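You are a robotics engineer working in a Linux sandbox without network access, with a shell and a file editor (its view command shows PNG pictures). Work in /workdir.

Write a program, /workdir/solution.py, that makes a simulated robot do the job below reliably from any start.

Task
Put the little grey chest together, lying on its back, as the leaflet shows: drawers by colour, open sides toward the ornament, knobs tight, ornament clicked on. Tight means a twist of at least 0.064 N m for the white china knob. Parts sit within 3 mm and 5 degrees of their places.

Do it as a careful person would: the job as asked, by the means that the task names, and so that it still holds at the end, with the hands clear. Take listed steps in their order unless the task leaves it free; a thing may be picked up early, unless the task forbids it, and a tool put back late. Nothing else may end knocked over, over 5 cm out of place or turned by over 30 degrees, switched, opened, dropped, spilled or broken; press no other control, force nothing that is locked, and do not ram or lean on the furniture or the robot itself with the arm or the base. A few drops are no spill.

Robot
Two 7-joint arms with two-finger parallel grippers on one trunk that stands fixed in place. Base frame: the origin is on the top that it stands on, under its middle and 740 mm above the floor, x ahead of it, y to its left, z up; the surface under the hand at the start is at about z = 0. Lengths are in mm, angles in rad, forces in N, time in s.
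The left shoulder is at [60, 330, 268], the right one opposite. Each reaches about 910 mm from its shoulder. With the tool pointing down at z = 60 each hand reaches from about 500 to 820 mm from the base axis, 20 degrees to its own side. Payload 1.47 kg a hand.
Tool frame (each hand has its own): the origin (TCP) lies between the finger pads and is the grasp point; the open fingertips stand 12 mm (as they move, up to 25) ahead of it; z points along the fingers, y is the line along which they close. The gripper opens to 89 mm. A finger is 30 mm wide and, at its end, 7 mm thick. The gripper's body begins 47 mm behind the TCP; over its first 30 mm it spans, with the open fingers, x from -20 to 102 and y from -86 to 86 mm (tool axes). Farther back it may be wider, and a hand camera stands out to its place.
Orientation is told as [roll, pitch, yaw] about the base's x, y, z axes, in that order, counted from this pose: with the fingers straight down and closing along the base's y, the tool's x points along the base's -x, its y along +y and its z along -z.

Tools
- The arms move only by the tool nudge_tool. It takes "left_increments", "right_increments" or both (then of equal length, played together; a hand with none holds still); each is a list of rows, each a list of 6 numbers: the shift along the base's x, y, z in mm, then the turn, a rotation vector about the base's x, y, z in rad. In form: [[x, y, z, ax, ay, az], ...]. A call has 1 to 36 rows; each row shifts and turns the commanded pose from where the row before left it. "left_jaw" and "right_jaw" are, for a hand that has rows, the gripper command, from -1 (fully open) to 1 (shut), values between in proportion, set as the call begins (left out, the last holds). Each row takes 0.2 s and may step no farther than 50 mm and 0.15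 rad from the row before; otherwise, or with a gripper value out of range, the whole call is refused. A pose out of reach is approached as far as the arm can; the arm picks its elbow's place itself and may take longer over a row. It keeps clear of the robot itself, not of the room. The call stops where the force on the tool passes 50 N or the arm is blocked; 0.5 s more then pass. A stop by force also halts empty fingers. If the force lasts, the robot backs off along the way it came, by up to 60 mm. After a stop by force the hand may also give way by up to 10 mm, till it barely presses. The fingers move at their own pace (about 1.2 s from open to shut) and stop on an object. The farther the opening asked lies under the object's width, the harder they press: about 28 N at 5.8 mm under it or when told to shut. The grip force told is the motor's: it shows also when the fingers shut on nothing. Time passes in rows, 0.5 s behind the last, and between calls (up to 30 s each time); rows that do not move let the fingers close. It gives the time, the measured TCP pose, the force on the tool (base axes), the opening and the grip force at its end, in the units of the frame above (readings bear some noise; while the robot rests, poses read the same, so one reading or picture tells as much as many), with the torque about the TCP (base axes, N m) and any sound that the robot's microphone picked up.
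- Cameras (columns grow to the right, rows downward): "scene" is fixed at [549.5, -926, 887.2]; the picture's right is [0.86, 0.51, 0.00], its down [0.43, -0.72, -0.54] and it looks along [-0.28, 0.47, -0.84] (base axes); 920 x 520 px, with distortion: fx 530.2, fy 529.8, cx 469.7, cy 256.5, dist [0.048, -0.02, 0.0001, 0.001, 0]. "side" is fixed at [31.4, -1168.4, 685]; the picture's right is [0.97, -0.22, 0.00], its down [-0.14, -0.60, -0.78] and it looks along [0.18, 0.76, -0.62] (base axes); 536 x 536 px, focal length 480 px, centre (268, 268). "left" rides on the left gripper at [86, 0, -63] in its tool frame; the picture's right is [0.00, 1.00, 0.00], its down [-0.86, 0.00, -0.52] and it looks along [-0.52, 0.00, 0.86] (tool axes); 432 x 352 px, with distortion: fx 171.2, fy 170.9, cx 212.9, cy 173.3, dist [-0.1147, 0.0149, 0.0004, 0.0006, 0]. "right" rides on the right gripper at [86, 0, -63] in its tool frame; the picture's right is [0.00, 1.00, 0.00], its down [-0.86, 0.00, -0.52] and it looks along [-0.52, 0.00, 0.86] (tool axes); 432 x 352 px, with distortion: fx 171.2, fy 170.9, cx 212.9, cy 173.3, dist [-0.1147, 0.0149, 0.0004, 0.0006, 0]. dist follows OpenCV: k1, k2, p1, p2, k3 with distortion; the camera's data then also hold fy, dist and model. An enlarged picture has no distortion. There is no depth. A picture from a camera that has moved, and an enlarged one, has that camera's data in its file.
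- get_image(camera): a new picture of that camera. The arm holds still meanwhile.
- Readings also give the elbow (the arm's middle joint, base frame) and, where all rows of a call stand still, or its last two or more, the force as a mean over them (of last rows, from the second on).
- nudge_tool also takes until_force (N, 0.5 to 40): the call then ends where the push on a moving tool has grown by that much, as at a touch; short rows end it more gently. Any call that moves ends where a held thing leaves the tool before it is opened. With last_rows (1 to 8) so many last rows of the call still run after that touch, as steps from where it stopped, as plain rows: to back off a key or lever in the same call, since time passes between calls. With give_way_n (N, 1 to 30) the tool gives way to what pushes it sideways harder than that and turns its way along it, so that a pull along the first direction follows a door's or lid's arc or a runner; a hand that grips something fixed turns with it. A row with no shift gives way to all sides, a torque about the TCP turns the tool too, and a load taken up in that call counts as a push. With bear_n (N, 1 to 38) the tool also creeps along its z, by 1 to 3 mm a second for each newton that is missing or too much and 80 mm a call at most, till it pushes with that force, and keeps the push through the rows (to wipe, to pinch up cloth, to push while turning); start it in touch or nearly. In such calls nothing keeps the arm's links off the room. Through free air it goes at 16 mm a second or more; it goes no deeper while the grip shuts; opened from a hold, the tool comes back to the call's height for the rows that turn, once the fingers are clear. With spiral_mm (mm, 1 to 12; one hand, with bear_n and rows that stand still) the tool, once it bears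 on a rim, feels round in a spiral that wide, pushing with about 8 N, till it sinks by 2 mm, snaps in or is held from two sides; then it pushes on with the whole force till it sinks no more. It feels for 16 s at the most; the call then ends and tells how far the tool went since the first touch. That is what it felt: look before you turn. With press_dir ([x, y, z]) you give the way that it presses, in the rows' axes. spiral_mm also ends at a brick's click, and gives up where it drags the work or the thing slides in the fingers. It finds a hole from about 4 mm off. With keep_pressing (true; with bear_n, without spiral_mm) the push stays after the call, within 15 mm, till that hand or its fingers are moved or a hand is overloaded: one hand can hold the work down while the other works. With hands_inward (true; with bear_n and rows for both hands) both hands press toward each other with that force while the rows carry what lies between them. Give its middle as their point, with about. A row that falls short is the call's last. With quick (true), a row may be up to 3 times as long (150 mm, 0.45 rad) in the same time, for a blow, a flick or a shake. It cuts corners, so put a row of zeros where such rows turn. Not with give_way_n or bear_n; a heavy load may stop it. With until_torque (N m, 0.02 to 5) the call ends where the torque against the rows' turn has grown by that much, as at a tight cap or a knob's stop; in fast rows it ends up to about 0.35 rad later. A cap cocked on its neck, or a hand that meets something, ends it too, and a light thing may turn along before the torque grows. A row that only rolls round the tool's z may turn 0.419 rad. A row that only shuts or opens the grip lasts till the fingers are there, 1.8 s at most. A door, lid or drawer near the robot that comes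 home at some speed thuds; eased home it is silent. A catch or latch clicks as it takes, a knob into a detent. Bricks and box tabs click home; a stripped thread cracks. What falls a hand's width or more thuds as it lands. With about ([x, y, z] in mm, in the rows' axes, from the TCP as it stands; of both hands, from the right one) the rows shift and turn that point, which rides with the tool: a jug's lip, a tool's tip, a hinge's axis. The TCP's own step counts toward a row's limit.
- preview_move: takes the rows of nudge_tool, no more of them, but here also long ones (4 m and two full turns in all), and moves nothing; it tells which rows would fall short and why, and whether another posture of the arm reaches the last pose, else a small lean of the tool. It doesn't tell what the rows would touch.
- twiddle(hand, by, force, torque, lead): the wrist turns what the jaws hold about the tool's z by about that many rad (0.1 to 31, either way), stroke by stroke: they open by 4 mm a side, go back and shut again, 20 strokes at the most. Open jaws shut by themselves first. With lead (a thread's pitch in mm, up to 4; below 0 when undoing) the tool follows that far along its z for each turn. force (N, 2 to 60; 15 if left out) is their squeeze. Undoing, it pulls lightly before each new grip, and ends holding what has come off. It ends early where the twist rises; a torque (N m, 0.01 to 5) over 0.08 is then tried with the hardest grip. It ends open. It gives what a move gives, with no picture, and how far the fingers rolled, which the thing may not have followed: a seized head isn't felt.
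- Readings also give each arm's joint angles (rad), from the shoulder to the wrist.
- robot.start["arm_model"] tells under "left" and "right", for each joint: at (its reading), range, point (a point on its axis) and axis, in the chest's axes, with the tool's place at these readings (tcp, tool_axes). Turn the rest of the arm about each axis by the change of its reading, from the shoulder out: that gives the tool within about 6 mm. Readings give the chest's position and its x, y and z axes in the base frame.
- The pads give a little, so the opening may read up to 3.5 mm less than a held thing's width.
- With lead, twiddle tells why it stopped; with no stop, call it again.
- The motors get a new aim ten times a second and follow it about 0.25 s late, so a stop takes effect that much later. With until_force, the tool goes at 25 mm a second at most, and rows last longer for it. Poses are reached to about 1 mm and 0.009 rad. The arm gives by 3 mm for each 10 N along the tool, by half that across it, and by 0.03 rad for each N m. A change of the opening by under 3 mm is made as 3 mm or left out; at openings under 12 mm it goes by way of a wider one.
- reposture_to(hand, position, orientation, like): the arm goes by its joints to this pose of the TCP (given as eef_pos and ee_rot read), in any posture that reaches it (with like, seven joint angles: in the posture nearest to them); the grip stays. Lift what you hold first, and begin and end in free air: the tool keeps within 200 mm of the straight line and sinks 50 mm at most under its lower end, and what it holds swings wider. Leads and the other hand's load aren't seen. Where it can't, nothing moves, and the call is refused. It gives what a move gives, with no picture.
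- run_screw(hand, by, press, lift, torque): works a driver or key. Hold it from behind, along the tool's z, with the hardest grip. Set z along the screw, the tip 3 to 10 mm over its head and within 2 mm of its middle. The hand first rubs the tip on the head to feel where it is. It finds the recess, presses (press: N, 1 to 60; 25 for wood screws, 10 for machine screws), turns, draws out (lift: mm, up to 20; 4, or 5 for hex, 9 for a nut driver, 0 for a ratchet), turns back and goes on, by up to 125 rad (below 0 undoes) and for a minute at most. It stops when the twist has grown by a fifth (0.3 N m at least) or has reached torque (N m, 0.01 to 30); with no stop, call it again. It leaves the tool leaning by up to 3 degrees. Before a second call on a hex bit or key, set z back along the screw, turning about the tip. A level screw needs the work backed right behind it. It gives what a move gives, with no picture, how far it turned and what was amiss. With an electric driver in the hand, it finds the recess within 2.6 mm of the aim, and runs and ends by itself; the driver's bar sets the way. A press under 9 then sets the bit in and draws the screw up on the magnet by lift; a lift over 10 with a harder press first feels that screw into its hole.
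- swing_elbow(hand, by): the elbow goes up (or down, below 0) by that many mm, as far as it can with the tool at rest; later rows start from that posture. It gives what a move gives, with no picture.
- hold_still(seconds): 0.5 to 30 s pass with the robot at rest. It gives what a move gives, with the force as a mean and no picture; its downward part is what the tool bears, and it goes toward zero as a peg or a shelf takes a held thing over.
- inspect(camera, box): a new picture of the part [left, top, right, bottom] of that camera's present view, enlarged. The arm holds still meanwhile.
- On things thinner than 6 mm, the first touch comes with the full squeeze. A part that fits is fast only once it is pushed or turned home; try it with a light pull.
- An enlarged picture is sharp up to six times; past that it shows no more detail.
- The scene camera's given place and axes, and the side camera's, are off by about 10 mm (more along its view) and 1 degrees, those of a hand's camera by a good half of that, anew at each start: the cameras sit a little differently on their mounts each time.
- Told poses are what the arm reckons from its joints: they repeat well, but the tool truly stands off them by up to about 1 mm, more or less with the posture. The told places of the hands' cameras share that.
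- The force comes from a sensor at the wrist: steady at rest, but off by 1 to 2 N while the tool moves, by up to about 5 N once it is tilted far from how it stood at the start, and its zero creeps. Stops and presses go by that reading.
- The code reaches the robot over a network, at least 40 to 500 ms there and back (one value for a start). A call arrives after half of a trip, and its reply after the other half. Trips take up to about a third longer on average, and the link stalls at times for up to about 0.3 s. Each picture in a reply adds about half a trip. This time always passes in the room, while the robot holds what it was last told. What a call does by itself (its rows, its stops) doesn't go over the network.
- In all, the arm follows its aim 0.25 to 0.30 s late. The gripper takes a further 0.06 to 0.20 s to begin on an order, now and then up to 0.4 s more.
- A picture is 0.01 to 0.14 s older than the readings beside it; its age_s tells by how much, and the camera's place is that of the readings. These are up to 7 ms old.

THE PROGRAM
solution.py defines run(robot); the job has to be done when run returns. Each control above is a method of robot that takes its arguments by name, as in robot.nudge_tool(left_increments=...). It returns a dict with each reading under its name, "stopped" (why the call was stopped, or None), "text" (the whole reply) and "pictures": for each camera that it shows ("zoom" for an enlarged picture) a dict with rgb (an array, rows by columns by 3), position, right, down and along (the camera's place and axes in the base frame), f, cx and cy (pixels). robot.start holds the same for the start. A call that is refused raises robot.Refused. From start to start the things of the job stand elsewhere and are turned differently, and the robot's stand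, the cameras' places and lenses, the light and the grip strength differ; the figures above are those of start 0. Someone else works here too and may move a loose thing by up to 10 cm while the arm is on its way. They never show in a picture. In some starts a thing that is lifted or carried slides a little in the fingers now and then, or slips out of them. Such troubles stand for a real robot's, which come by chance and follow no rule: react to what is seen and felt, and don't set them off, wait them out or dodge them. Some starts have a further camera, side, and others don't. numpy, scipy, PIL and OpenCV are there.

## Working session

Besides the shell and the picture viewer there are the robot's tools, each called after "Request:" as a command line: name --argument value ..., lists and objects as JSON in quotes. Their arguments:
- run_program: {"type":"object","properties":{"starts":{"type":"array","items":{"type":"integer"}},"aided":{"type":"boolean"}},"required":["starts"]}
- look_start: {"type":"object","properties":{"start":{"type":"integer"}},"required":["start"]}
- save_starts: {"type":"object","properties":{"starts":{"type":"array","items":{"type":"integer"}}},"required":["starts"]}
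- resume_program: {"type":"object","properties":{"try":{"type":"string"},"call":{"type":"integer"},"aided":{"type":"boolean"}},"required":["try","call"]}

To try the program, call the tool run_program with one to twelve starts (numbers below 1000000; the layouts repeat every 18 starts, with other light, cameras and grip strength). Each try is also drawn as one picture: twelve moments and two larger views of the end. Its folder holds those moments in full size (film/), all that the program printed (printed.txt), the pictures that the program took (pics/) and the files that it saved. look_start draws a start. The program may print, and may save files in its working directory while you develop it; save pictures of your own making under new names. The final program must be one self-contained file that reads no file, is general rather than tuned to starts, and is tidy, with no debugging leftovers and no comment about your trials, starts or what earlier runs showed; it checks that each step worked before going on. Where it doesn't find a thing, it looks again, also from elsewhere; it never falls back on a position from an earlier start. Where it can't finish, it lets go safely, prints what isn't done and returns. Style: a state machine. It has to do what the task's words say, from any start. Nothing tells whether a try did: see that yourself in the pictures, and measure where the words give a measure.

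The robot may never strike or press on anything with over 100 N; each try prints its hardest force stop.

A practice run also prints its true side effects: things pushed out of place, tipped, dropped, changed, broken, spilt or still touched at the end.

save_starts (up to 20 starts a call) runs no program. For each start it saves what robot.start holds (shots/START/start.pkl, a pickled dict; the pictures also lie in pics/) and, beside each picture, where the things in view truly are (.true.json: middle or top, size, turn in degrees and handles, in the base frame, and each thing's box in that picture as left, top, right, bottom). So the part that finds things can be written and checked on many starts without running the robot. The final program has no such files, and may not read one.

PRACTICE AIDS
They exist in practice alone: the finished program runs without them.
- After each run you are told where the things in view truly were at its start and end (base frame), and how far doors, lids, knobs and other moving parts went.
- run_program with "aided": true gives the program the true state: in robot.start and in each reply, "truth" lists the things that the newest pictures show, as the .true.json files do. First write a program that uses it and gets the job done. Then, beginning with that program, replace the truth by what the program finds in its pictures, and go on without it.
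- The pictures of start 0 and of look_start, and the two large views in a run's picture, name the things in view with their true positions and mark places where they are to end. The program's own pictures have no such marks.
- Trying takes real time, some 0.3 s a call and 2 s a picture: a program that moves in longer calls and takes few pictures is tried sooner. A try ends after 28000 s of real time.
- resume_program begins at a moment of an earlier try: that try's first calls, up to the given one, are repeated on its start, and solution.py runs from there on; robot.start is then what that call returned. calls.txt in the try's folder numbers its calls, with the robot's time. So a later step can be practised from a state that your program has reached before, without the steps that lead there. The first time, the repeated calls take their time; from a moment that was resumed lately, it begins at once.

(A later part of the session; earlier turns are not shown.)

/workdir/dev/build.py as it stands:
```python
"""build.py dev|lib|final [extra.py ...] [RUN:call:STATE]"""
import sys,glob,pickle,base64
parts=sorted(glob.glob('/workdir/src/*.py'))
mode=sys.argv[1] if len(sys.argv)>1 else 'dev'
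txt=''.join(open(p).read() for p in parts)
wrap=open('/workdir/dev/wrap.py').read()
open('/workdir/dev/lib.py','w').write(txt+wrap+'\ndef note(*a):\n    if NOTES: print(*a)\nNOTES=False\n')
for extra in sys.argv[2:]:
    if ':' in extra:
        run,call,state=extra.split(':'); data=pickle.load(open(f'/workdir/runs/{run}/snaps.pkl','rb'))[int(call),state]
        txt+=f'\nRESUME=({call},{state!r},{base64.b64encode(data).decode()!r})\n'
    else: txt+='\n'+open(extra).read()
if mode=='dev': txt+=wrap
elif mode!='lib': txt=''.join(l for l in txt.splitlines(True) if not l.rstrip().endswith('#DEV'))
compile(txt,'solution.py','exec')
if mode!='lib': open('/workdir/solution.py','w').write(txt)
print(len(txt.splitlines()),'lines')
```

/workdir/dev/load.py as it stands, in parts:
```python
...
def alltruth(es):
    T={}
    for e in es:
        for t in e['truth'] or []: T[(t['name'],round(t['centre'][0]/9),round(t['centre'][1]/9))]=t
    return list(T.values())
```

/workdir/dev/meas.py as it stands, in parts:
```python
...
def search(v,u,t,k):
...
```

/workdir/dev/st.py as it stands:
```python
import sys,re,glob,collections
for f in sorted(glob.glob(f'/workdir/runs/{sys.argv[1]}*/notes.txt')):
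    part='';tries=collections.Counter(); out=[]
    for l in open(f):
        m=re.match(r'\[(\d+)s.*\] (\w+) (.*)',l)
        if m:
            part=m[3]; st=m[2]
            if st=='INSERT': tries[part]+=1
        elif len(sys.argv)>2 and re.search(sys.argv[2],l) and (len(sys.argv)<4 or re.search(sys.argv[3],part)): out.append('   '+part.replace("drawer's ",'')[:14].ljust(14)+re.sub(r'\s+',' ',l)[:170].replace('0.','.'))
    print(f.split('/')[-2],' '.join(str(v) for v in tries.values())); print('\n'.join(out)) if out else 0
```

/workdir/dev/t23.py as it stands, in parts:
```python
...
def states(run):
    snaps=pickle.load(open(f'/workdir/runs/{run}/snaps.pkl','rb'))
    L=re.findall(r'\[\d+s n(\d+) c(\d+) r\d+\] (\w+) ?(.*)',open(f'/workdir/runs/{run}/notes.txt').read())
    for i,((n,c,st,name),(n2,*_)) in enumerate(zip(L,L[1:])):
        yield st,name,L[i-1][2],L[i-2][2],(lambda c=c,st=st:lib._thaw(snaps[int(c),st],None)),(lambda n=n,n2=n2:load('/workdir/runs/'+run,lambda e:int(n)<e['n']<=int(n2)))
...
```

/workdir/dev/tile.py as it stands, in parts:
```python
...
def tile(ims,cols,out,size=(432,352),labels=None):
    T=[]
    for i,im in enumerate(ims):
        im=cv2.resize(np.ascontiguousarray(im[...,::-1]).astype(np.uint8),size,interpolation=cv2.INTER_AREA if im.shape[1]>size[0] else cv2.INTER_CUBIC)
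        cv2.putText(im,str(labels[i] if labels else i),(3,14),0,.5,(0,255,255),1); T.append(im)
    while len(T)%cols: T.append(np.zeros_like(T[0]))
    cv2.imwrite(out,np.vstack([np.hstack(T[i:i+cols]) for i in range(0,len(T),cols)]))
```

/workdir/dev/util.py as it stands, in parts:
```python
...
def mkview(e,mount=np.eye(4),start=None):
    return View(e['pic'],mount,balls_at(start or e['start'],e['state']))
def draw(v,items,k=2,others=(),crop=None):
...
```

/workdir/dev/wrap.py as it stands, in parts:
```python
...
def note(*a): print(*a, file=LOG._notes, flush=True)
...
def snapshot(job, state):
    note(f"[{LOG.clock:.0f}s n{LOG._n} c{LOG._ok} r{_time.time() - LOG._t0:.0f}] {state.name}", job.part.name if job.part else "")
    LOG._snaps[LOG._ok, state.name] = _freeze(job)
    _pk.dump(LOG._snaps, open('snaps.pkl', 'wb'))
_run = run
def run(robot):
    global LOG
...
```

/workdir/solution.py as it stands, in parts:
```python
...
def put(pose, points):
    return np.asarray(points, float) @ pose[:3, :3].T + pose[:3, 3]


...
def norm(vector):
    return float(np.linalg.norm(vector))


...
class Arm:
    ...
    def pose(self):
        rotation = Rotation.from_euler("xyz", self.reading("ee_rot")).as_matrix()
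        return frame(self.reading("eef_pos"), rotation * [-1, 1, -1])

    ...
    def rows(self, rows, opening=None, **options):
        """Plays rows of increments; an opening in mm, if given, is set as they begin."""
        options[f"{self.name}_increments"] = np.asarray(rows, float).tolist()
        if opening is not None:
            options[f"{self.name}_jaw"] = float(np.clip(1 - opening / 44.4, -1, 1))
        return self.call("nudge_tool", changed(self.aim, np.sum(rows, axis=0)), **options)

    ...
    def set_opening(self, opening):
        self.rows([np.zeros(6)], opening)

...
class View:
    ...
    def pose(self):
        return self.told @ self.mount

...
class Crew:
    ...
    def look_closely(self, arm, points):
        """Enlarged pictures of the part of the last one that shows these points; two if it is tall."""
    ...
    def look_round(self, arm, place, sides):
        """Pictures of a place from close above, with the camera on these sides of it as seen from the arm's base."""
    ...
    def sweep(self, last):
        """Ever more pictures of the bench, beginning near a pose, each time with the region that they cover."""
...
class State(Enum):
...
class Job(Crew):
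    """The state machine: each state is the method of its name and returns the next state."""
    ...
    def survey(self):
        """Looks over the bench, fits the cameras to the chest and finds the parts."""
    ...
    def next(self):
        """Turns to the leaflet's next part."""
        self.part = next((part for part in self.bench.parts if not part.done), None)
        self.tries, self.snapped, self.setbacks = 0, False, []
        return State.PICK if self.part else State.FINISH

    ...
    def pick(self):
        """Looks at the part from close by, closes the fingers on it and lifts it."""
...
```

View /workdir/runs/022_start43/film.png

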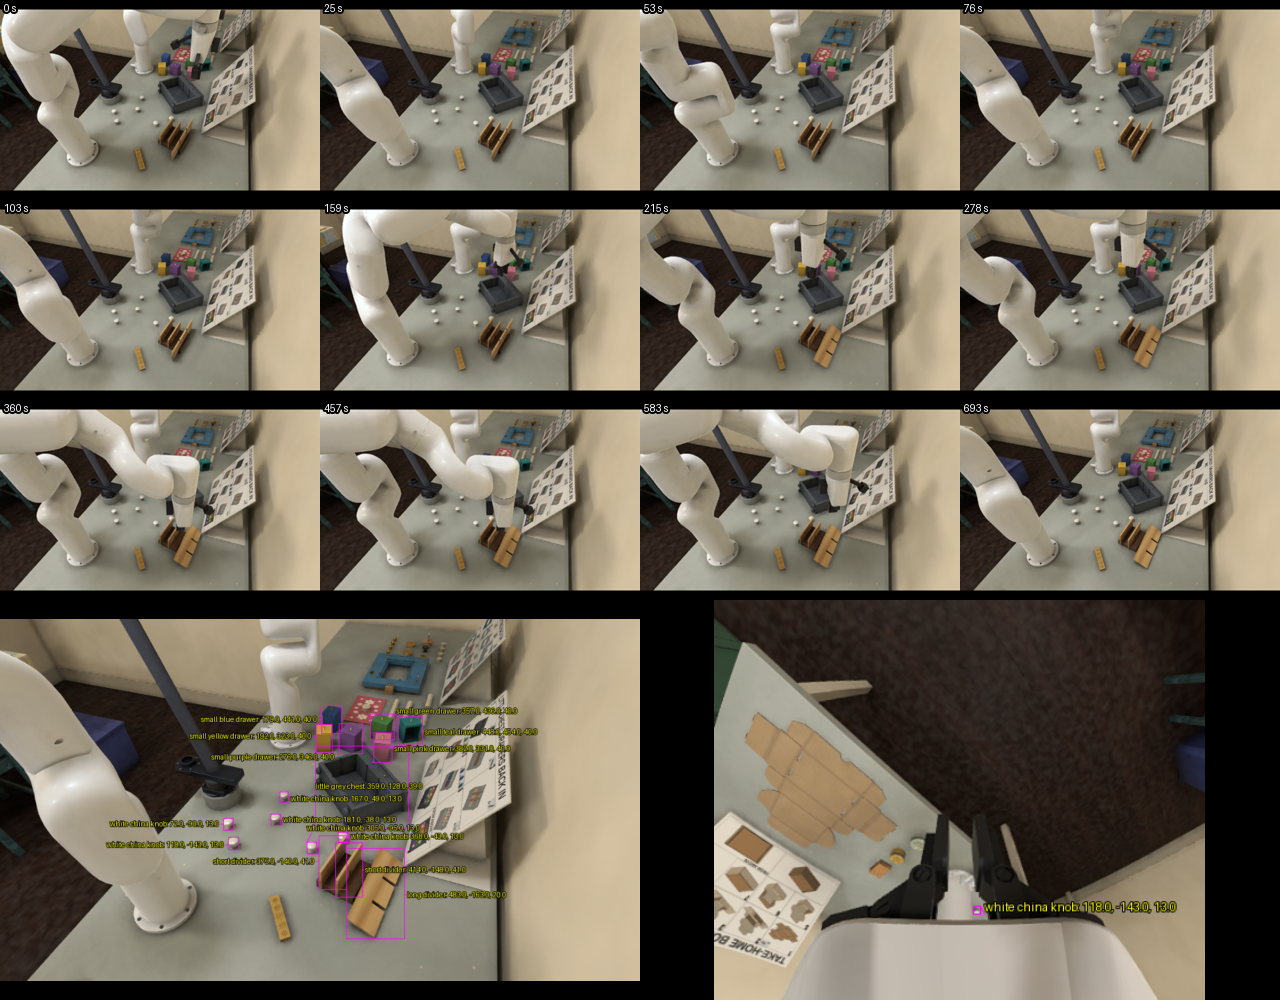

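```bash
cd /workdir && cat > dev/slips.py <<'EOF'
import json,glob,sys,re,numpy as np
for run in sorted(sum([glob.glob(f'/workdir/runs/{a}*') for a in sys.argv[1:]],[])):
    L=[json.loads(l) for l in open(run+'/log.jsonl')]; out=[]; g=None; ng=0; held=0
    for i,e in enumerate(L):
        r=e['reply']
        for a in('left','right'):
            if e['name']=='nudge_tool' and e['kw'].get(a+'_jaw',0)>=.999 and r.get(a+'_width',0)>3: g=(a,r['clock'],np.array(r[a+'_eef_pos']),r[a+'_width']); ng+=1
        if g and g[0]+'_width' in r:
            a=g[0]
            if e['name']=='twiddle' or (e['name']=='nudge_tool' and e['kw'].get(a+'_jaw',1)<.99): held+=r['clock']-g[1]; g=None
            elif r[a+'_width']<g[3]-2.5:
                out.append(f"grasp#{ng} w{g[3]} t{r['clock']:.0f} dt{r['clock']-g[1]:.1f} heldsum{held:.0f} {e['name']} moved {(np.array(r[a+'_eef_pos'])-g[2]).round()} {r['stopped']} {[l for l in r['text'].splitlines() if 'heard' in l]}"); g=None
    print(run[-11:],ng,*out)
EOF
python dev/slips.py 017 018 019 020 022; python dev/st.py 022 'held [1-4]' | cut -c1-150; cat dev/load.py
```

```text
017_start46 0
018_start38 6
018_start42 3
018_start46 11
018_start53 7
/019_start0 0
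/019_start3 0
020_start37 27 grasp#5 w56.4 t435 dt1.7 heldsum145 nudge_tool moved [-0. -0. 51.] stopped in row 5 (left hand): the held thing left the tool; the commanded pose is now the measured one []
020_start39 27
020_start40 21 grasp#2 w6.0 t222 dt1.7 heldsum37 nudge_tool moved [-1.  0. 73.] stopped in row 7 (right hand): the held thing left the tool; the commanded pose is now the measured one [] grasp#11 w56.4 t805 dt2.1 heldsum301 nudge_tool moved [-0.  1. 84.] stopped in row 7 (left hand): the held thing left the tool; the commanded pose is now the measured one []
020_start48 24 grasp#21 w22.0 t2178 dt2.1 heldsum574 nudge_tool moved [ 0. -0. 17.] stopped in row 6 (left hand): the held thing left the tool; the commanded pose is now the measured one [] grasp#22 w22.0 t2240 dt3.0 heldsum574 nudge_tool moved [ 1. -0. 20.] stopped in row 1 (left hand): the held thing left the tool; the commanded pose is now the measured one [] grasp#23 w22.0 t2264 dt2.0 heldsum574 nudge_tool moved [ 1. -1. 17.] stopped in row 6 (left hand): the held thing left the tool; the commanded pose is now the measured one [] grasp#24 w22.0 t2287 dt2.0 heldsum574 nudge_tool moved [ 1. -1. 17.] stopped in row 6 (left hand): the held thing left the tool; the commanded pose is now the measured one []
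022_start41 18
022_start43 1 grasp#1 w6.0 t179 dt2.2 heldsum0 nudge_tool moved [ 0. -0. 84.] stopped in row 7 (right hand): the held thing left the tool; the commanded pose is now the measured one []
022_start44 18
022_start45 8 grasp#8 w56.4 t530 dt4.8 heldsum168 reposture_to moved [ 36. -48. 166.] stopped (right hand): the held thing left the tool; the commanded pose is now the measured one ['heard: thud']
022_start47 18
022_start49 20 grasp#6 w56.8 t405 dt3.4 heldsum117 nudge_tool moved [  1.   2. 162.] stopped in row 4 (left hand): the held thing left the tool; the commanded pose is now the measured one ['heard: thud']
022_start50 17
022_start51 17
022_start41 1 1 1 1 1 1 1 1 1 1 1 1 1 1 1 1
   long divider   held 1 [.72 .95 .95 .78 .8 ] 131 [ .064 -.091 -.089 -. -. .002] [ .559 -.083 -1.251 -. -.002 .002] 
   right short di held 1 [.81 .97 .97 .88 .8 ] 75 [-.45 -.365 -.015 -. -. .004] [ .034 -.342 -1.713 -. -.001 .004] 
   left short div held 1 [.75 .91 .91 .95 .76] 74 [ .588 -.657 -.025 -. . .004] [ .837 -.613 -1.38 -. .001 .004] 
022_start43 
022_start44 2 2 1 1 1 1 1 1 1 2 1 1 2 1 1 2
   long divider   held 1 [.56 .67 .72 .53 .6 ] 190 [ .132 .459 -.117 . . .003] [ .035 .502 -.794 . -.002 .003] 
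   right short di held 2 [.43 .71 .77 .67 .72] 108 [ 2.889 1.28 .001 -. . . ] [ 3.702 1.351 -2.754 -. .02 -.002] 
   green knob     held 1 [.45 .61] 38 [-.546 -.59 -.036 -. -. . ] [ 1.132 -.515 -1.708 -. -. . ] 
022_start45 1 1 1 1 1 1 1
   right short di held 1 [.85 .95 .95 .9 .86] 71 [-1.25 .399 -.021 . -. .002] [-.853 .398 -1.067 . -.001 .002] 
   right short di held 1 [.74 .85 .94 .88 .77] 305 [-1.294 .602 -.034 . -.001 -.002] [-.978 .615 -1.032 . -.002 -.002] 
   left short div held 1 [.75 .86 .96 .78 .74] 308 [-.49 .545 -.036 -. -. -.002] [-.141 .561 -1.003 -. -.001 -.002] 
022_start47 1 1 1 1 1 1 1 1 1 1 1 1 1 1 1 1
   purple knob    held 1 [.74 .89] 44 [ 1.884 -.556 .131 . -. . ] [ .335 -.71 1.658 . -. . ] 
   blue knob      held 1 [.7 .82] 46 [ 1.119 -.821 .097 -. . . ] [-.62 -.628 2.458 . -. -. ] 
022_start49 1 1 1 1 1 1 1 1 1 1 1 1 1 1 1 1
   right short di held 1 [.59 .72 .87 .76 .75] 113 [ 3.215 -.27 .048 . . .001] [ 2.725 -.358 1.281 -. -.001 . ] 
   left short div held 1 [.71 .85 .86 .71 .81] 115 [ 2.09 -.442 -.029 -. -. . ] [ 2.312 -.337 -.949 -. -.001 -. ] 
   left short div held 1 [.64 .82 .76 .77 .7 ] 464 [ 1.814 -.535 -.095 -.001 -. .001] [ 2.388 -.475 -1.803 .001 -.001 .001] 
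   purple knob    held 1 [.53 .87] 45 [ 2.258 .426 .071 -. -. -. ] [-1.162 .481 4.359 . . -. ] 
   purple knob    held 1 [.59 .82] 179 [ 3.158 .902 .3 . . -. ] [-.021 .326 3.052 . .001 -. ] 
   blue knob      held 1 [.58 .93] 43 [ 1.507 -.149 .063 -. . -. ] [-1.078 -.206 3.306 -. .001 . ] 
   blue knob      held 1 [.67 .87] 162 [ 1.169 .708 .384 . -. -. ] [-.592 .668 2.574 . .001 . ] 
022_start50 1 1 1 1 1 1 1 1 1 1 1 1 1 1 1 1
   right short di held 2 [.62 .8 .95 .94 .76] 101 [-.329 -.079 -.006 . -. .003] [-1.177 -.072 3.294 -. -.012 .001] 
   right short di held 2 [.69 .85 .92 .77 .73] 327 [ 1.08 .186 .075 -. -. .003] [-1.65 .163 3.267 -. -.017 .001] 
   left short div held 2 [.71 .81 .96 .95 .79] 77 [ 2.625 .623 .044 . -. .001] [-.158 .589 -.904 . -.013 .001] 
   green drawer   held 1 [.59 .91 .92 .55 .54] 408 [ 3.175 -.976 .451 -. .001 . ] [ .4 .095 4.007 .001 . -.002] 
   purple drawer  held 1 [.68 .96 .94 .62 .54] 125 [ 1.992 .719 .033 . -. -. ] [ .117 -.35 3.11 . .004 .001] 
022_start51 1 1 1 1 1 1 1 1 1 1 1 1 1 1 1 1
   long divider   held 1 [.84 .97 .97 .6 .89] 129 [-1.356 .329 -.165 . -. .005] [-1.389 .308 -.988 . -.001 .005] 
   right short di held 1 [.63 .78 .93 .84 .79] 75 [ .726 -.388 .006 . -. .002] [ .246 -.412 -1.901 . -. .002] 
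   blue knob      held 1 [.66 .77] 46 [ .795 -.401 .043 -. -. -. ] [-.769 -.483 1.361 . . -. ] 
import sys,json,glob,re,os; sys.path.insert(0,'/workdir/dev')
import numpy as np, cv2
from scipy.spatial.transform import Rotation
def load(run, only=None):
    """list of dict(n,cam,kind,pic,state,truth,kw) for each picture of a logged run"""
    files=sorted([f for f in glob.glob(run+'/pics/*.png') if not os.path.basename(f).startswith('000_')],key=lambda f:int(os.path.basename(f).split('_')[0]))
    out=[];state=None;i=0
    for l in open(run+'/log.jsonl'):
        d=json.loads(l);r=d['reply']
        if d['name']=='start': start=r; state=r; continue
        if 'left_eef_pos' in r: state=r
        for c,p in (r.get('pictures') or {}).items():
            if i>=len(files): break
            f=files[i];i+=1
            e=dict(n=d['n'],cam=d['kw']['camera'],kind=c,state=state,truth=r.get('truth'),kw=d['kw'],file=f,start=start,pic=dict(p))
            if only is None or only(e): e['pic']['rgb']=cv2.imread(f)[...,::-1].copy(); out.append(e)
    return out
def toolpose(state,h):
    T=np.eye(4);T[:3,:3]=Rotation.from_euler('xyz',state[h+'_ee_rot']).as_matrix()*[-1,1,-1];T[:3,3]=state[h+'_eef_pos'];return T
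SURVEYS=sorted(glob.glob('/workdir/runs/01[45]_start*'),key=lambda s:int(s.split('start')[1]))
def alltruth(es):
    T={}
    for e in es:
        for t in e['truth'] or []: T[(t['name'],round(t['centre'][0]/9),round(t['centre'][1]/9))]=t
    return list(T.values())
```

```bash
cd /workdir/dev && cat > t33.py <<'EOF'
from t23 import *
run='022_start45'
S=[s for s in states(run) if s[0] in('FIND_PART','PICK') and s[1]=='blue drawer']
ims=[]
for st,name,p1,p2,J,es in S[1:3]:
    J=J(); es=es()
    for e in es:
        arm=[a for a in J['arms'] if a.name==e['cam']][0] if 'cam' in e else J['arms'][0]
        ims.append(draw(mkview(e,arm.mount),[],1))
    print([t for t in alltruth(es) if 'blue' in t['name']][-1])
tile(ims,4,'../v/a.png',(432,352))
EOF
python t33.py
```

```text
{'name': 'small blue drawer', 'centre': [201.0, 345.0, 29.0], 'size': [57.0, 49.0, 79.0], 'yaw': 101.0, 'tilt': 83, 'foot_top_z': [0.0, 57.0]}
{'name': 'small blue drawer', 'centre': [201.0, 345.0, 29.0], 'size': [57.0, 49.0, 79.0], 'yaw': 101.0, 'tilt': 83, 'foot_top_z': [0.0, 57.0]}
```

View /workdir/v/a.png

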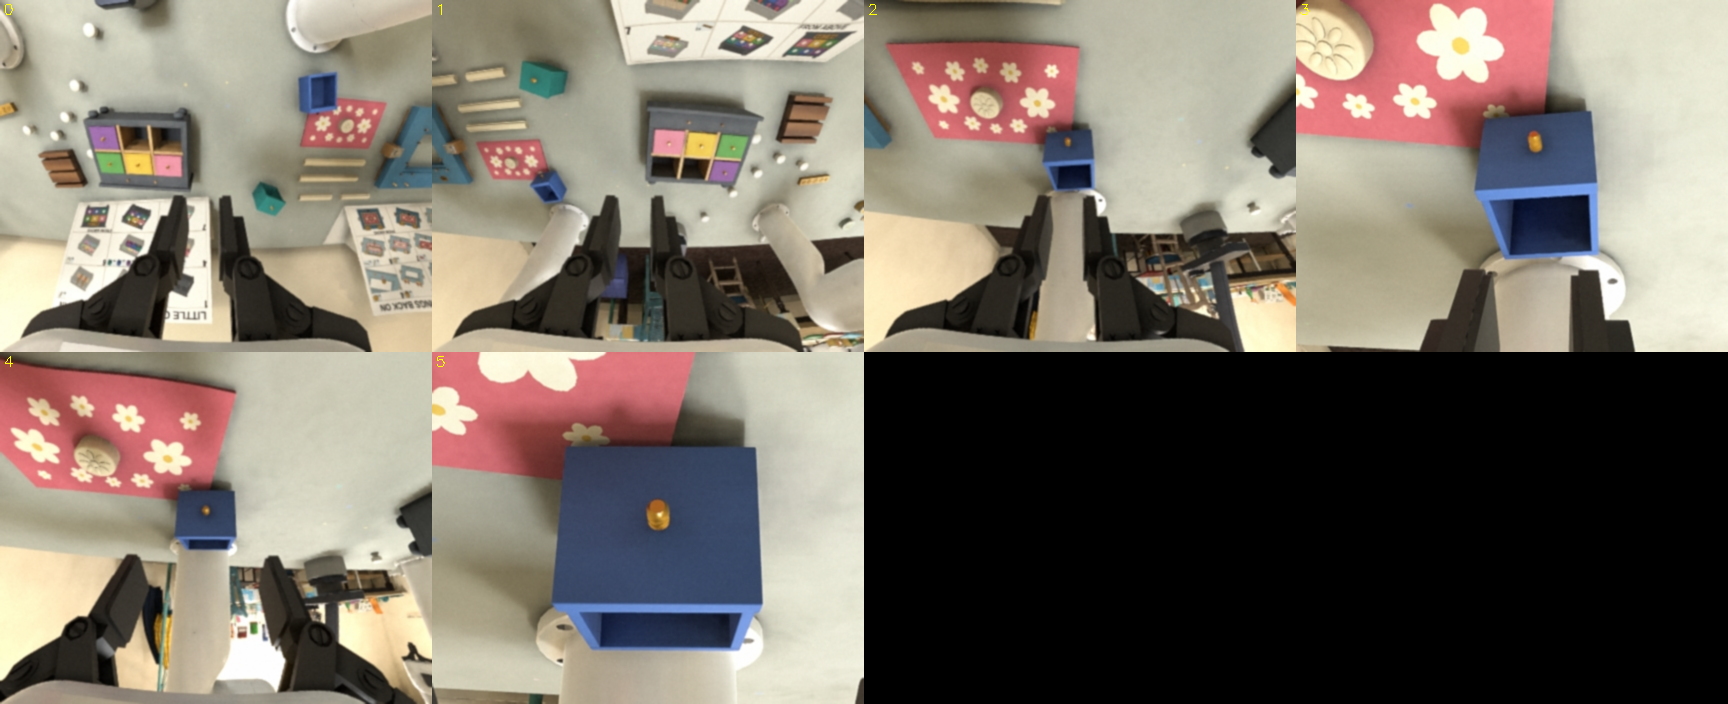

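```bash
cd /workdir && cat > dev/p_drop.py <<'EOF'
import random
class DropJob(Job):
    def rise(self, arm):
        if arm.load and getattr(self,'dropping',False):
            self.dropping=False
            h=random.uniform(30,150)
            n=int(h//14)
            try:
                arm.rows([[0,0,14,0,0,0]]*n)
                part,arm.load=arm.load,None
                side=(np.random.normal(0,4,2) if h>110 else np.zeros(2))
                arm.rows([[*side,14,0,0,0]]*3,arm.width+8)
                arm.rows([[0]*6]*8)
            except Lost: pass
            note('   DROP',self.part.name,round(h))
            self.dropped=True
        Job.rise(self,arm)
def _run(robot):
    job=DropJob(robot); seed=int(abs(job.arms[0].pose[0,3]*1000+job.arms[1].pose[1,3]*77))%100000; random.seed(seed); np.random.seed(seed)
    snapshot(job,State.SURVEY); job.survey()
    for part in job.bench.parts:
        job.part=part; job.dropping=True; job.dropped=False; job.tries=0
        snapshot(job,State.PICK)
        try:
            if part.pose is None: continue
            job.pick()
        except (Setback,robot.Refused) as e: note('!!!',e)
        if not job.dropped:
            job.arm.set_opening(89) if job.arm.width<80 and job.arm.load else 0
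            job.arm.load=None; continue
        last,part.pose=part.pose,None
        snapshot(job,State.FIND_PART)
        try:
            mid=put(last,part.kind.shape.middle)
            next(job.sweep(last))
            word={'white':'knob','wood':'divider','gold':'zzz'}.get(part.colour,part.colour)
            known=[put(p.pose,p.kind.shape.middle) for p in job.bench.parts if p.pose is not None]+getattr(job,'gone',[])
            T=[t for t in LOG.truth if word in t['name'] and (word!='divider' or ('long' in t['name'])==('long' in part.name)) and all(norm(np.array(t['centre'])-k)>12 for k in known)]
            t=min(T,key=lambda t:norm(np.array(t['centre'])-mid),default=None)
            at=np.array(t['centre']) if t else mid
            job.gone=getattr(job,'gone',[])+[at]
            note('   LANDED',part.name,t,(at-mid).round())
            arm=min(job.arms,key=lambda arm:abs(norm(arm.base-at)-350))
            r=norm(part.kind.shape.high-part.kind.shape.low)/2+12
            for view in job.look_round(arm,at,(0,1.5,3.0,-1.5)):
                job.look_closely(arm,at+np.array(list(itertools.product((-r,r),(-r,r),(0,)))))
        except (Setback,robot.Refused) as e: note('!!!',e)
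    snapshot(job,State.FINISH)
EOF
sed -n 1,5p dev/build.py >/dev/null; python - <<'EOF'
s=open('/workdir/dev/wrap.py').read()
s=s.replace("_run = run\n","_run = globals().get('_run', run)\n")
open('/workdir/dev/wrap.py','w').write(s)
EOF
cp solution.py /workdir/dev/good_022.py; python dev/build.py dev dev/p_drop.py
```

```text
1896 lines
```

Request:
run_program --starts '[0,3,5,7,9,12,13,16]' --aided true

```text
start 0: the program ran to its end; ended at 1077 s after 513 calls; force stops 0; side effects: none; picture: runs/023_start0/film.png
truly, at the start (base frame, mm): little grey chest middle [373.0, -365.0, 39.0], turned -4.0 degrees; long divider middle [457.0, -676.0, 41.0], turned -101.0 degrees; short divider middle [379.0, -661.0, 41.0], turned -101.0 degrees; short divider middle [418.0, -669.0, 41.0], turned -101.0 degrees; small pink drawer middle [458.0, -122.0, 40.0], turned 87.0 degrees; small yellow drawer middle [104.0, -208.0, 40.0], turned 21.0 degrees; small green drawer middle [368.0, -54.0, 40.0], turned 95.0 degrees; small teal drawer middle [543.0, -26.0, 40.0], turned 175.0 degrees; small blue drawer middle [200.0, -187.0, 40.0], turned 50.0 degrees; small purple drawer middle [339.0, -139.0, 40.0], turned -55.0 degrees; white china knob middle [143.0, -429.0, 13.0], turned -29.0 degrees; white china knob middle [262.0, -511.0, 13.0], turned 70.0 degrees; white china knob middle [100.0, -634.0, 13.0], turned 110.0 degrees; white china knob middle [381.0, -527.0, 13.0], turned -53.0 degrees; white china knob middle [203.0, -613.0, 13.0], turned -53.0 degrees; white china knob middle [254.0, -613.0, 13.0], turned -124.0 degrees
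truly, at the end (base frame, mm): little grey chest middle [373.0, -365.0, 39.0], turned -4.0 degrees; long divider middle [436.0, -675.0, 46.0], turned -101.0 degrees; short divider middle [382.0, -655.0, 41.0], turned -101.0 degrees; short divider middle [414.0, -668.0, 41.0], turned -101.0 degrees; small pink drawer middle [489.0, -197.0, 24.0], turned 0.0 degrees; small yellow drawer middle [115.0, -146.0, 40.0], turned 29.0 degrees; small green drawer middle [382.0, -90.0, 28.0], turned -51.0 degrees; small teal drawer middle [542.0, -25.0, 40.0], turned 178.0 degrees; small blue drawer middle [132.0, -250.0, 28.0], turned -145.0 degrees; small purple drawer middle [337.0, -138.0, 40.0], turned -50.0 degrees; white china knob middle [240.0, -366.0, 13.0], turned -153.0 degrees; white china knob middle [263.0, -514.0, 13.0], turned 74.0 degrees; white china knob middle [-29.0, -652.0, 13.0], turned 78.0 degrees; white china knob middle [383.0, -529.0, 13.0], turned -46.0 degrees; white china knob middle [233.0, -606.0, 13.0], turned -131.0 degrees; white china knob middle [294.0, -620.0, 13.0], turned -62.0 degrees
real time 706 calls 513

start 3: the program ran to its end; ended at 998 s after 578 calls; force stops 0; side effects: wm leaflet was pushed out of place; picture: runs/023_start3/film.png
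truly, at the start (base frame, mm): little grey chest middle [278.0, 201.0, 39.0], turned -89.0 degrees; long divider middle [427.0, -65.0, 41.0], turned -91.0 degrees; short divider middle [347.0, -63.0, 41.0], turned -91.0 degrees; short divider middle [387.0, -64.0, 41.0], turned -91.0 degrees; small pink drawer middle [391.0, 397.0, 40.0], turned -108.0 degrees; small yellow drawer middle [219.0, 372.0, 40.0], turned -137.0 degrees; small green drawer middle [314.0, 534.0, 40.0], turned -54.0 degrees; small teal drawer middle [442.0, 522.0, 40.0], turned 84.0 degrees; small blue drawer middle [141.0, 477.0, 40.0], turned 159.0 degrees; small purple drawer middle [307.0, 430.0, 40.0], turned -110.0 degrees; white china knob middle [112.0, 138.0, 13.0], turned 155.0 degrees; white china knob middle [216.0, 46.0, 13.0], turned -72.0 degrees; white china knob middle [151.0, -115.0, 13.0], turned 29.0 degrees; white china knob middle [412.0, 156.0, 13.0], turned -105.0 degrees; white china knob middle [270.0, 24.0, 13.0], turned 4.0 degrees; white china knob middle [261.0, -117.0, 13.0], turned 5.0 degrees
truly, at the end (base frame, mm): little grey chest middle [278.0, 201.0, 39.0], turned -89.0 degrees; long divider middle [452.0, -64.0, 23.0], turned -78.0 degrees; short divider middle [347.0, -65.0, 41.0], turned -92.0 degrees; short divider middle [389.0, -65.0, 41.0], turned -91.0 degrees; small pink drawer middle [391.0, 396.0, 40.0], turned -108.0 degrees; small yellow drawer middle [179.0, 411.0, 24.0], turned -135.0 degrees; small green drawer middle [313.0, 533.0, 40.0], turned -50.0 degrees; small teal drawer middle [441.0, 522.0, 40.0], turned 87.0 degrees; small blue drawer middle [-11.0, 603.0, 28.0], turned -131.0 degrees; small purple drawer middle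 [239.0, 465.0, 24.0], turned -112.0 degrees; white china knob middle [41.0, 165.0, 12.0], turned 76.0 degrees; white china knob middle [345.0, 26.0, 13.0], turned -115.0 degrees; white china knob middle [152.0, -116.0, 13.0], turned 28.0 degrees; white china knob middle [433.0, 57.0, 13.0], turned 108.0 degrees; white china knob middle [324.0, 61.0, 13.0], turned -141.0 degrees; white china knob middle [261.0, -119.0, 13.0], turned 13.0 degrees
real time 728 calls 578

start 5: the program ran to its end; ended at 909 s after 564 calls; force stops 0; side effects: none; picture: runs/023_start5/film.png
truly, at the start (base frame, mm): little grey chest middle [296.0, 29.0, 39.0], turned -79.0 degrees; long divider middle [463.0, -205.0, 41.0], turned -99.0 degrees; short divider middle [384.0, -192.0, 41.0], turned -99.0 degrees; short divider middle [424.0, -199.0, 41.0], turned -99.0 degrees; small pink drawer middle [459.0, 160.0, 40.0], turned -26.0 degrees; small yellow drawer middle [216.0, 218.0, 40.0], turned -80.0 degrees; small green drawer middle [315.0, 250.0, 40.0], turned 99.0 degrees; small teal drawer middle [443.0, 369.0, 40.0], turned 17.0 degrees; small blue drawer middle [215.0, 330.0, 40.0], turned 166.0 degrees; small purple drawer middle [436.0, 274.0, 40.0], turned -134.0 degrees; white china knob middle [102.0, -80.0, 13.0], turned -171.0 degrees; white china knob middle [177.0, -236.0, 13.0], turned -93.0 degrees; white china knob middle [193.0, -317.0, 13.0], turned -138.0 degrees; white china knob middle [303.0, -159.0, 13.0], turned -69.0 degrees; white china knob middle [240.0, -184.0, 13.0], turned -68.0 degrees; white china knob middle [352.0, -292.0, 13.0], turned 178.0 degrees
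truly, at the end (base frame, mm): little grey chest middle [296.0, 29.0, 39.0], turned -79.0 degrees; long divider middle [458.0, -205.0, 41.0], turned -99.0 degrees; short divider middle [385.0, -196.0, 41.0], turned -99.0 degrees; short divider middle [419.0, -199.0, 41.0], turned -99.0 degrees; small pink drawer middle [442.0, 101.0, 24.0], turned -54.0 degrees; small yellow drawer middle [230.0, 175.0, 28.0], turned 173.0 degrees; small green drawer middle [318.0, 331.0, 40.0], turned 104.0 degrees; small teal drawer middle [441.0, 281.0, 24.0], turned -20.0 degrees; small blue drawer middle [220.0, 330.0, 40.0], turned 165.0 degrees; small purple drawer middle [320.0, 224.0, 24.0], turned -70.0 degrees; white china knob middle [101.0, -84.0, 13.0], turned -174.0 degrees; white china knob middle [133.0, -243.0, 12.0], turned 79.0 degrees; white china knob middle [137.0, -297.0, 11.0], turned -115.0 degrees; white china knob middle [219.0, -120.0, 11.0], turned -107.0 degrees; white china knob middle [239.0, -183.0, 13.0], turned -67.0 degrees; white china knob middle [354.0, -294.0, 13.0], turned 178.0 degrees
real time 666 calls 564

start 7: the program ran to its end; ended at 1013 s after 597 calls; force stops 0; side effects: none; picture: runs/023_start7/film.png
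truly, at the start (base frame, mm): little grey chest middle [359.0, 128.0, 39.0], turned -47.0 degrees; long divider middle [453.0, -156.0, 41.0], turned -102.0 degrees; short divider middle [375.0, -140.0, 41.0], turned -102.0 degrees; short divider middle [414.0, -148.0, 41.0], turned -102.0 degrees; small pink drawer middle [382.0, 331.0, 40.0], turned -81.0 degrees; small yellow drawer middle [192.0, 323.0, 40.0], turned -72.0 degrees; small green drawer middle [357.0, 436.0, 40.0], turned -14.0 degrees; small teal drawer middle [448.0, 454.0, 40.0], turned -149.0 degrees; small blue drawer middle [179.0, 441.0, 40.0], turned 85.0 degrees; small purple drawer middle [276.0, 346.0, 40.0], turned -14.0 degrees; white china knob middle [167.0, 49.0, 13.0], turned -73.0 degrees; white china knob middle [72.0, -90.0, 13.0], turned -93.0 degrees; white china knob middle [118.0, -143.0, 13.0], turned -100.0 degrees; white china knob middle [181.0, -38.0, 13.0], turned -126.0 degrees; white china knob middle [368.0, -43.0, 13.0], turned -174.0 degrees; white china knob middle [305.0, -95.0, 13.0], turned 68.0 degrees
truly, at the end (base frame, mm): little grey chest middle [359.0, 128.0, 39.0], turned -47.0 degrees; long divider middle [453.0, -156.0, 41.0], turned -101.0 degrees; short divider middle [375.0, -140.0, 41.0], turned -102.0 degrees; short divider middle [414.0, -149.0, 41.0], turned -102.0 degrees; small pink drawer middle [382.0, 331.0, 40.0], turned -85.0 degrees; small yellow drawer middle [169.0, 366.0, 28.0], turned 82.0 degrees; small green drawer middle [285.0, 460.0, 28.0], turned 82.0 degrees; small teal drawer middle [393.0, 417.0, 28.0], turned 14.0 degrees; small blue drawer middle [179.0, 454.0, 40.0], turned 93.0 degrees; small purple drawer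 middle [278.0, 348.0, 40.0], turned -15.0 degrees; white china knob middle [166.0, 49.0, 13.0], turned -76.0 degrees; white china knob middle [62.0, -53.0, 13.0], turned 127.0 degrees; white china knob middle [161.0, -71.0, 11.0], turned -66.0 degrees; white china knob middle [202.0, 165.0, 12.0], turned -69.0 degrees; white china knob middle [279.0, -63.0, 12.0], turned 13.0 degrees; white china knob middle [240.0, -142.0, 11.0], turned 93.0 degrees
real time 745 calls 597

start 9: the program ran to its end; ended at 1054 s after 598 calls; force stops 0; side effects: none; picture: runs/023_start9/film.png
truly, at the start (base frame, mm): little grey chest middle [316.0, -23.0, 39.0], turned -93.0 degrees; long divider middle [426.0, -285.0, 41.0], turned -88.0 degrees; short divider middle [346.0, -288.0, 41.0], turned -88.0 degrees; short divider middle [386.0, -287.0, 41.0], turned -88.0 degrees; small pink drawer middle [404.0, 156.0, 40.0], turned -89.0 degrees; small yellow drawer middle [113.0, 78.0, 40.0], turned 53.0 degrees; small green drawer middle [270.0, 280.0, 40.0], turned -18.0 degrees; small teal drawer middle [459.0, 279.0, 40.0], turned 67.0 degrees; small blue drawer middle [200.0, 159.0, 40.0], turned 7.0 degrees; small purple drawer middle [314.0, 160.0, 40.0], turned -83.0 degrees; white china knob middle [240.0, -209.0, 13.0], turned -140.0 degrees; white china knob middle [79.0, -97.0, 13.0], turned -105.0 degrees; white china knob middle [176.0, -158.0, 13.0], turned 168.0 degrees; white china knob middle [335.0, -172.0, 13.0], turned -4.0 degrees; white china knob middle [284.0, -259.0, 13.0], turned 0.0 degrees; white china knob middle [265.0, -340.0, 13.0], turned -115.0 degrees
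truly, at the end (base frame, mm): little grey chest middle [316.0, -23.0, 39.0], turned -93.0 degrees; long divider middle [406.0, -289.0, 46.0], turned -88.0 degrees; short divider middle [304.0, -233.0, 23.0], turned -136.0 degrees; short divider middle [383.0, -287.0, 41.0], turned -88.0 degrees; small pink drawer middle [399.0, 217.0, 28.0], turned -65.0 degrees; small yellow drawer middle [112.0, 75.0, 40.0], turned 57.0 degrees; small green drawer middle [303.0, 349.0, 26.0], turned -17.0 degrees; small teal drawer middle [474.0, 285.0, 40.0], turned 17.0 degrees; small blue drawer middle [132.0, 152.0, 28.0], turned 123.0 degrees; small purple drawer middle [315.0, 159.0, 40.0], turned -82.0 degrees; white china knob middle [236.0, -210.0, 13.0], turned -138.0 degrees; white china knob middle [83.0, -93.0, 12.0], turned -60.0 degrees; white china knob middle [79.0, -202.0, 13.0], turned 41.0 degrees; white china knob middle [301.0, -156.0, 13.0], turned 147.0 degrees; white china knob middle [284.0, -259.0, 13.0], turned 0.0 degrees; white china knob middle [244.0, -493.0, 11.0], turned -40.0 degrees
real time 729 calls 598

start 12: the program ran to its end; ended at 913 s after 550 calls; force stops 0; side effects: none; picture: runs/023_start12/film.png
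truly, at the start (base frame, mm): little grey chest middle [356.0, 101.0, 39.0], turned -92.0 degrees; long divider middle [421.0, -147.0, 41.0], turned -69.0 degrees; short divider middle [346.0, -175.0, 41.0], turned -69.0 degrees; short divider middle [384.0, -161.0, 41.0], turned -69.0 degrees; small pink drawer middle [405.0, 292.0, 40.0], turned 68.0 degrees; small yellow drawer middle [191.0, 297.0, 40.0], turned 162.0 degrees; small green drawer middle [338.0, 436.0, 40.0], turned -80.0 degrees; small teal drawer middle [435.0, 413.0, 40.0], turned -66.0 degrees; small blue drawer middle [213.0, 379.0, 40.0], turned 15.0 degrees; small purple drawer middle [302.0, 276.0, 40.0], turned -95.0 degrees; white china knob middle [198.0, -8.0, 13.0], turned 77.0 degrees; white china knob middle [187.0, -100.0, 13.0], turned -68.0 degrees; white china knob middle [83.0, -35.0, 13.0], turned -101.0 degrees; white china knob middle [196.0, 83.0, 13.0], turned -174.0 degrees; white china knob middle [206.0, -54.0, 13.0], turned -96.0 degrees; white china knob middle [279.0, -205.0, 13.0], turned -84.0 degrees
truly, at the end (base frame, mm): little grey chest middle [356.0, 101.0, 39.0], turned -92.0 degrees; long divider middle [409.0, -151.0, 48.0], turned -69.0 degrees; short divider middle [349.0, -174.0, 57.0], turned -69.0 degrees; short divider middle [381.0, -162.0, 41.0], turned -69.0 degrees; small pink drawer middle [466.0, 257.0, 24.0], turned 78.0 degrees; small yellow drawer middle [178.0, 240.0, 40.0], turned 58.0 degrees; small green drawer middle [336.0, 440.0, 40.0], turned -86.0 degrees; small teal drawer middle [467.0, 338.0, 28.0], turned 163.0 degrees; small blue drawer middle [173.0, 380.0, 28.0], turned 81.0 degrees; small purple drawer middle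 [301.0, 276.0, 40.0], turned -95.0 degrees; white china knob middle [197.0, -7.0, 13.0], turned 74.0 degrees; white china knob middle [132.0, -130.0, 12.0], turned 78.0 degrees; white china knob middle [48.0, -107.0, 13.0], turned -99.0 degrees; white china knob middle [178.0, 40.0, 13.0], turned 135.0 degrees; white china knob middle [136.0, -13.0, 11.0], turned -118.0 degrees; white china knob middle [191.0, -195.0, 11.0], turned -90.0 degrees
real time 667 calls 550

start 13: the program ran to its end; ended at 904 s after 546 calls; force stops 0; side effects: none; picture: runs/023_start13/film.png
truly, at the start (base frame, mm): little grey chest middle [270.0, -244.0, 39.0], turned -90.0 degrees; long divider middle [425.0, -529.0, 41.0], turned -88.0 degrees; short divider middle [345.0, -531.0, 41.0], turned -88.0 degrees; short divider middle [385.0, -530.0, 41.0], turned -88.0 degrees; small pink drawer middle [427.0, -81.0, 40.0], turned -52.0 degrees; small yellow drawer middle [124.0, 16.0, 40.0], turned 68.0 degrees; small green drawer middle [308.0, 5.0, 40.0], turned -163.0 degrees; small teal drawer middle [428.0, 59.0, 40.0], turned -167.0 degrees; small blue drawer middle [117.0, -88.0, 40.0], turned -96.0 degrees; small purple drawer middle [325.0, -81.0, 40.0], turned -75.0 degrees; white china knob middle [147.0, -386.0, 13.0], turned 160.0 degrees; white china knob middle [61.0, -426.0, 13.0], turned 157.0 degrees; white china knob middle [154.0, -597.0, 13.0], turned -15.0 degrees; white china knob middle [263.0, -431.0, 13.0], turned -119.0 degrees; white china knob middle [242.0, -494.0, 13.0], turned 139.0 degrees; white china knob middle [220.0, -560.0, 13.0], turned 163.0 degrees
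truly, at the end (base frame, mm): little grey chest middle [270.0, -244.0, 39.0], turned -90.0 degrees; long divider middle [424.0, -529.0, 41.0], turned -89.0 degrees; short divider middle [345.0, -530.0, 41.0], turned -89.0 degrees; short divider middle [386.0, -529.0, 41.0], turned -88.0 degrees; small pink drawer middle [366.0, -19.0, 28.0], turned 94.0 degrees; small yellow drawer middle [110.0, 19.0, 28.0], turned -39.0 degrees; small green drawer middle [299.0, -8.0, 40.0], turned 173.0 degrees; small teal drawer middle [359.0, 96.0, 32.0], turned -105.0 degrees; small blue drawer middle [114.0, -96.0, 40.0], turned -111.0 degrees; small purple drawer middle [331.0, -90.0, 40.0], turned -76.0 degrees; white china knob middle [133.0, -355.0, 13.0], turned -44.0 degrees; white china knob middle [61.0, -426.0, 13.0], turned 157.0 degrees; white china knob middle [155.0, -597.0, 13.0], turned -24.0 degrees; white china knob middle [291.0, -452.0, 13.0], turned -124.0 degrees; white china knob middle [243.0, -494.0, 13.0], turned 141.0 degrees; white china knob middle [225.0, -562.0, 12.0], turned -169.0 degrees
real time 652 calls 546

start 16: the program ran to its end; ended at 855 s after 484 calls; force stops 0; side effects: none; picture: runs/023_start16/film.png
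truly, at the start (base frame, mm): little grey chest middle [351.0, -273.0, 39.0], turned 78.0 degrees; long divider middle [427.0, -592.0, 41.0], turned -103.0 degrees; short divider middle [349.0, -574.0, 41.0], turned -103.0 degrees; short divider middle [388.0, -583.0, 41.0], turned -103.0 degrees; small pink drawer middle [441.0, -71.0, 40.0], turned -113.0 degrees; small yellow drawer middle [42.0, -118.0, 40.0], turned 121.0 degrees; small green drawer middle [249.0, -74.0, 40.0], turned -8.0 degrees; small teal drawer middle [371.0, 32.0, 40.0], turned -140.0 degrees; small blue drawer middle [147.0, -51.0, 40.0], turned -77.0 degrees; small purple drawer middle [334.0, -62.0, 40.0], turned -115.0 degrees; white china knob middle [161.0, -391.0, 13.0], turned 17.0 degrees; white china knob middle [152.0, -453.0, 13.0], turned 0.0 degrees; white china knob middle [215.0, -443.0, 13.0], turned -175.0 degrees; white china knob middle [202.0, -313.0, 13.0], turned -115.0 degrees; white china knob middle [221.0, -508.0, 13.0], turned -94.0 degrees; white china knob middle [152.0, -548.0, 13.0], turned -107.0 degrees
truly, at the end (base frame, mm): little grey chest middle [351.0, -273.0, 39.0], turned 78.0 degrees; long divider middle [425.0, -581.0, 41.0], turned -103.0 degrees; short divider middle [344.0, -574.0, 41.0], turned -103.0 degrees; short divider middle [367.0, -580.0, 47.0], turned -103.0 degrees; small pink drawer middle [375.0, -61.0, 24.0], turned -77.0 degrees; small yellow drawer middle [-17.0, -149.0, 23.0], turned 118.0 degrees; small green drawer middle [285.0, 15.0, 40.0], turned -13.0 degrees; small teal drawer middle [371.0, 31.0, 40.0], turned -140.0 degrees; small blue drawer middle [96.0, 30.0, 24.0], turned -143.0 degrees; small purple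 drawer middle [294.0, -43.0, 24.0], turned -93.0 degrees; white china knob middle [206.0, -363.0, 13.0], turned 160.0 degrees; white china knob middle [150.0, -452.0, 13.0], turned 4.0 degrees; white china knob middle [205.0, -438.0, 11.0], turned -125.0 degrees; white china knob middle [205.0, -277.0, 13.0], turned 109.0 degrees; white china knob middle [174.0, -451.0, 11.0], turned -137.0 degrees; white china knob middle [136.0, -517.0, 13.0], turned 161.0 degrees
real time 622 calls 484
```

```bash
cd /workdir && cat > dev/drops.py <<'EOF'
from t23 import *
import ast
def drops(runs,word):
    for run in runs:
        txt=open(f'/workdir/runs/{run}/notes.txt').read()
        for st,name,p1,p2,J,es in states(run):
            if st=='FIND_PART' and re.search(word,name):
                m=re.search(r'DROP '+re.escape(name)+r' (\d+)\n.*\n(?:.*\n)*?   LANDED '+re.escape(name)+r' (\{.*\}|None) (.*)',txt)
                if m: yield run,name,int(m[1]),ast.literal_eval(m[2]),m[3],J,es
RUNS=[f'023_start{k}' for k in (0,3,5,7,9,12,13,16)]
def vs(J,es):
    return [mkview(e,[a for a in J['arms'] if a.name==e['cam']][0].mount) for e in es]
if __name__=='__main__':
    for word in ('divider','drawer$','knob','orna'):
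        print(word)
        for run in RUNS:
            print(' ',run[9:],' | '.join(f"h{h} z{t['centre'][2]:.0f} t{t.get('tilt',0)} d{np.hypot(*np.array(d.strip('[]').split(),float)[:2]):.0f}" if t else f'h{h} -' for r,n,h,t,d,J,es in drops([run],word)))
    ims=[]
    for r,n,h,t,d,J,es in drops(RUNS,'divider'):
        z=[e for e in es() if e['kind']=='zoom']
        if z: ims.append(z[min(1,len(z)-1)]['pic']['rgb'])
    tile(ims,6,'../v/a.png',(320,260))
EOF
cd dev; python drops.py; grep -h '!!!' ../runs/023*/notes.txt | sort | uniq -c
```

```text
divider
  0 h144 z46 t43 d20 | h114 z41 t8 d7
  3 h90 z23 t112 d25 | h38 z41 t4 d2 | h149 z41 t0 d1
  5 h108 z41 t5 d1 | h92 z41 t8 d3 | h135 z41 t8 d6
  7 h73 z41 t0 d1 | h128 z41 t0 d1 | h143 z41 t0 d1
  9 h148 z46 t43 d21 | h72 z41 t8 d37
  12 h92 z46 t43 d22 | h137 z57 t0 d4
  13 h127 z41 t0 d0 | h79 z41 t0 d2 | h70 z41 t4 d2
  16 h130 z41 t4 d12 | h58 z47 t36 d19
drawer$
  0 h39 z28 t90 d39 | h80 z24 t90 d82 | h106 z40 t0 d2 | h100 z28 t90 d92 | h80 z40 t0 d1
  3 h149 z40 t0 d1 | h80 z24 t90 d55 | h57 z40 t0 d0 | h143 z24 t90 d76 | h146 z28 t90 d193 | h63 z40 t0 d2
  5 h108 z28 t90 d45 | h133 z24 t90 d63 | h129 z24 t90 d126 | h111 z40 t0 d3 | h92 z24 t90 d88
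  7 h50 z28 t90 d76 | h88 z28 t90 d49 | h139 z40 t0 d1 | h139 z40 t0 d4 | h53 z40 t0 d1 | h120 z28 t90 d65
  9 h65 z26 t83 d77 | h32 z40 t0 d1 | h105 z28 t90 d71 | h52 z40 t0 d1 | h98 z28 t90 d69 | h97 z40 t0 d13
  12 h86 z40 t0 d5 | h105 z40 t0 d58 | h72 z24 t90 d70 | h95 z40 t0 d1 | h35 z28 t90 d40 | h66 z28 t90 d83
  13 h124 z40 t0 d10 | h39 z47 t42 d33 | h72 z28 t90 d85 | h85 z40 t0 d4 | h139 z32 t90 d78
  16 h98 z23 t87 d68 | h42 z24 t90 d69 | h78 z24 t90 d97 | h66 z40 t0 d2
knob
  0 h49 z13 t0 d2 | h81 z13 t0 d2 | h120 z13 t180 d115 | h87 z13 t0 d4 | h70 z13 t180 d31 | h130 z13 t180 d130
  3 h43 z13 t0 d1 | h147 z13 t180 d99 | h111 z13 t180 d67 | h131 z13 t180 d132 | h74 z13 t0 d1 | h63 z12 t90 d77
  5 h119 z12 t77 d44 | h64 z13 t0 d3 | h50 z11 t74 d61 | h87 z11 t74 d92 | h46 z13 t0 d1 | h93 z13 t0 d3
  7 h72 z13 t0 d1 | h66 z11 t74 d79 | h125 z12 t76 d112 | h82 z12 t76 d90 | h70 z13 t180 d38 | h101 z11 t74 d84
  9 h78 z11 t74 d153 | h55 z13 t180 d37 | h44 z13 t0 d4 | h78 z13 t180 d106 | h32 z12 t90 d6
  12 h95 z11 t74 d89 | h121 z11 t74 d75 | h98 z13 t0 d3 | h91 z12 t90 d105 | h124 z13 t180 d47
  13 h37 z13 t0 d1 | h35 z13 t180 d36 | h79 z12 t90 d5 | h54 z13 t180 d34 | h96 z13 t0 d2
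  16 h99 z11 t74 d12 | h140 z13 t180 d54 | h100 z11 t77 d76 | h77 z13 t180 d37 | h53 z13 t180 d36
orna
  0 h87 -
  3 h80 -
  5 h96 -
  7 h125 -
  9 h72 -
  12 h142 -
  13 h46 -
  16 h49 -
      1 !!! the blue drawer's knob lies otherwise than it did
      1 !!! the fingers closed to 0 mm, not on the blue drawer's knob
      2 !!! the fingers closed to 0 mm, not on the green drawer
      1 !!! the fingers closed to 14 mm, not on the left short divider
      1 !!! the fingers closed to 16 mm, not on the left short divider
      1 !!! the left hand fell short: stopped in row 8 (left hand): the force on the tool changed by as much as was asked; the commanded pose now lies on the row's line, as far along as the tool got
      1 !!! the purple drawer lies otherwise than it did
      1 !!! the right hand fell short: stopped in row 7 (right hand): the force on the tool changed by as much as was asked; the commanded pose now lies on the row's line, as far along as the tool got
      1 !!! the right hand fell short: stopped in row 9 (right hand): the force on the tool changed by as much as was asked; the commanded pose now lies on the row's line, as far along as the tool got
      1 !!! the yellow drawer lies otherwise than it did
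      1 !!! the yellow drawer's knob is not where it was
      1 !!! what lies there does not look like the right short divider
```

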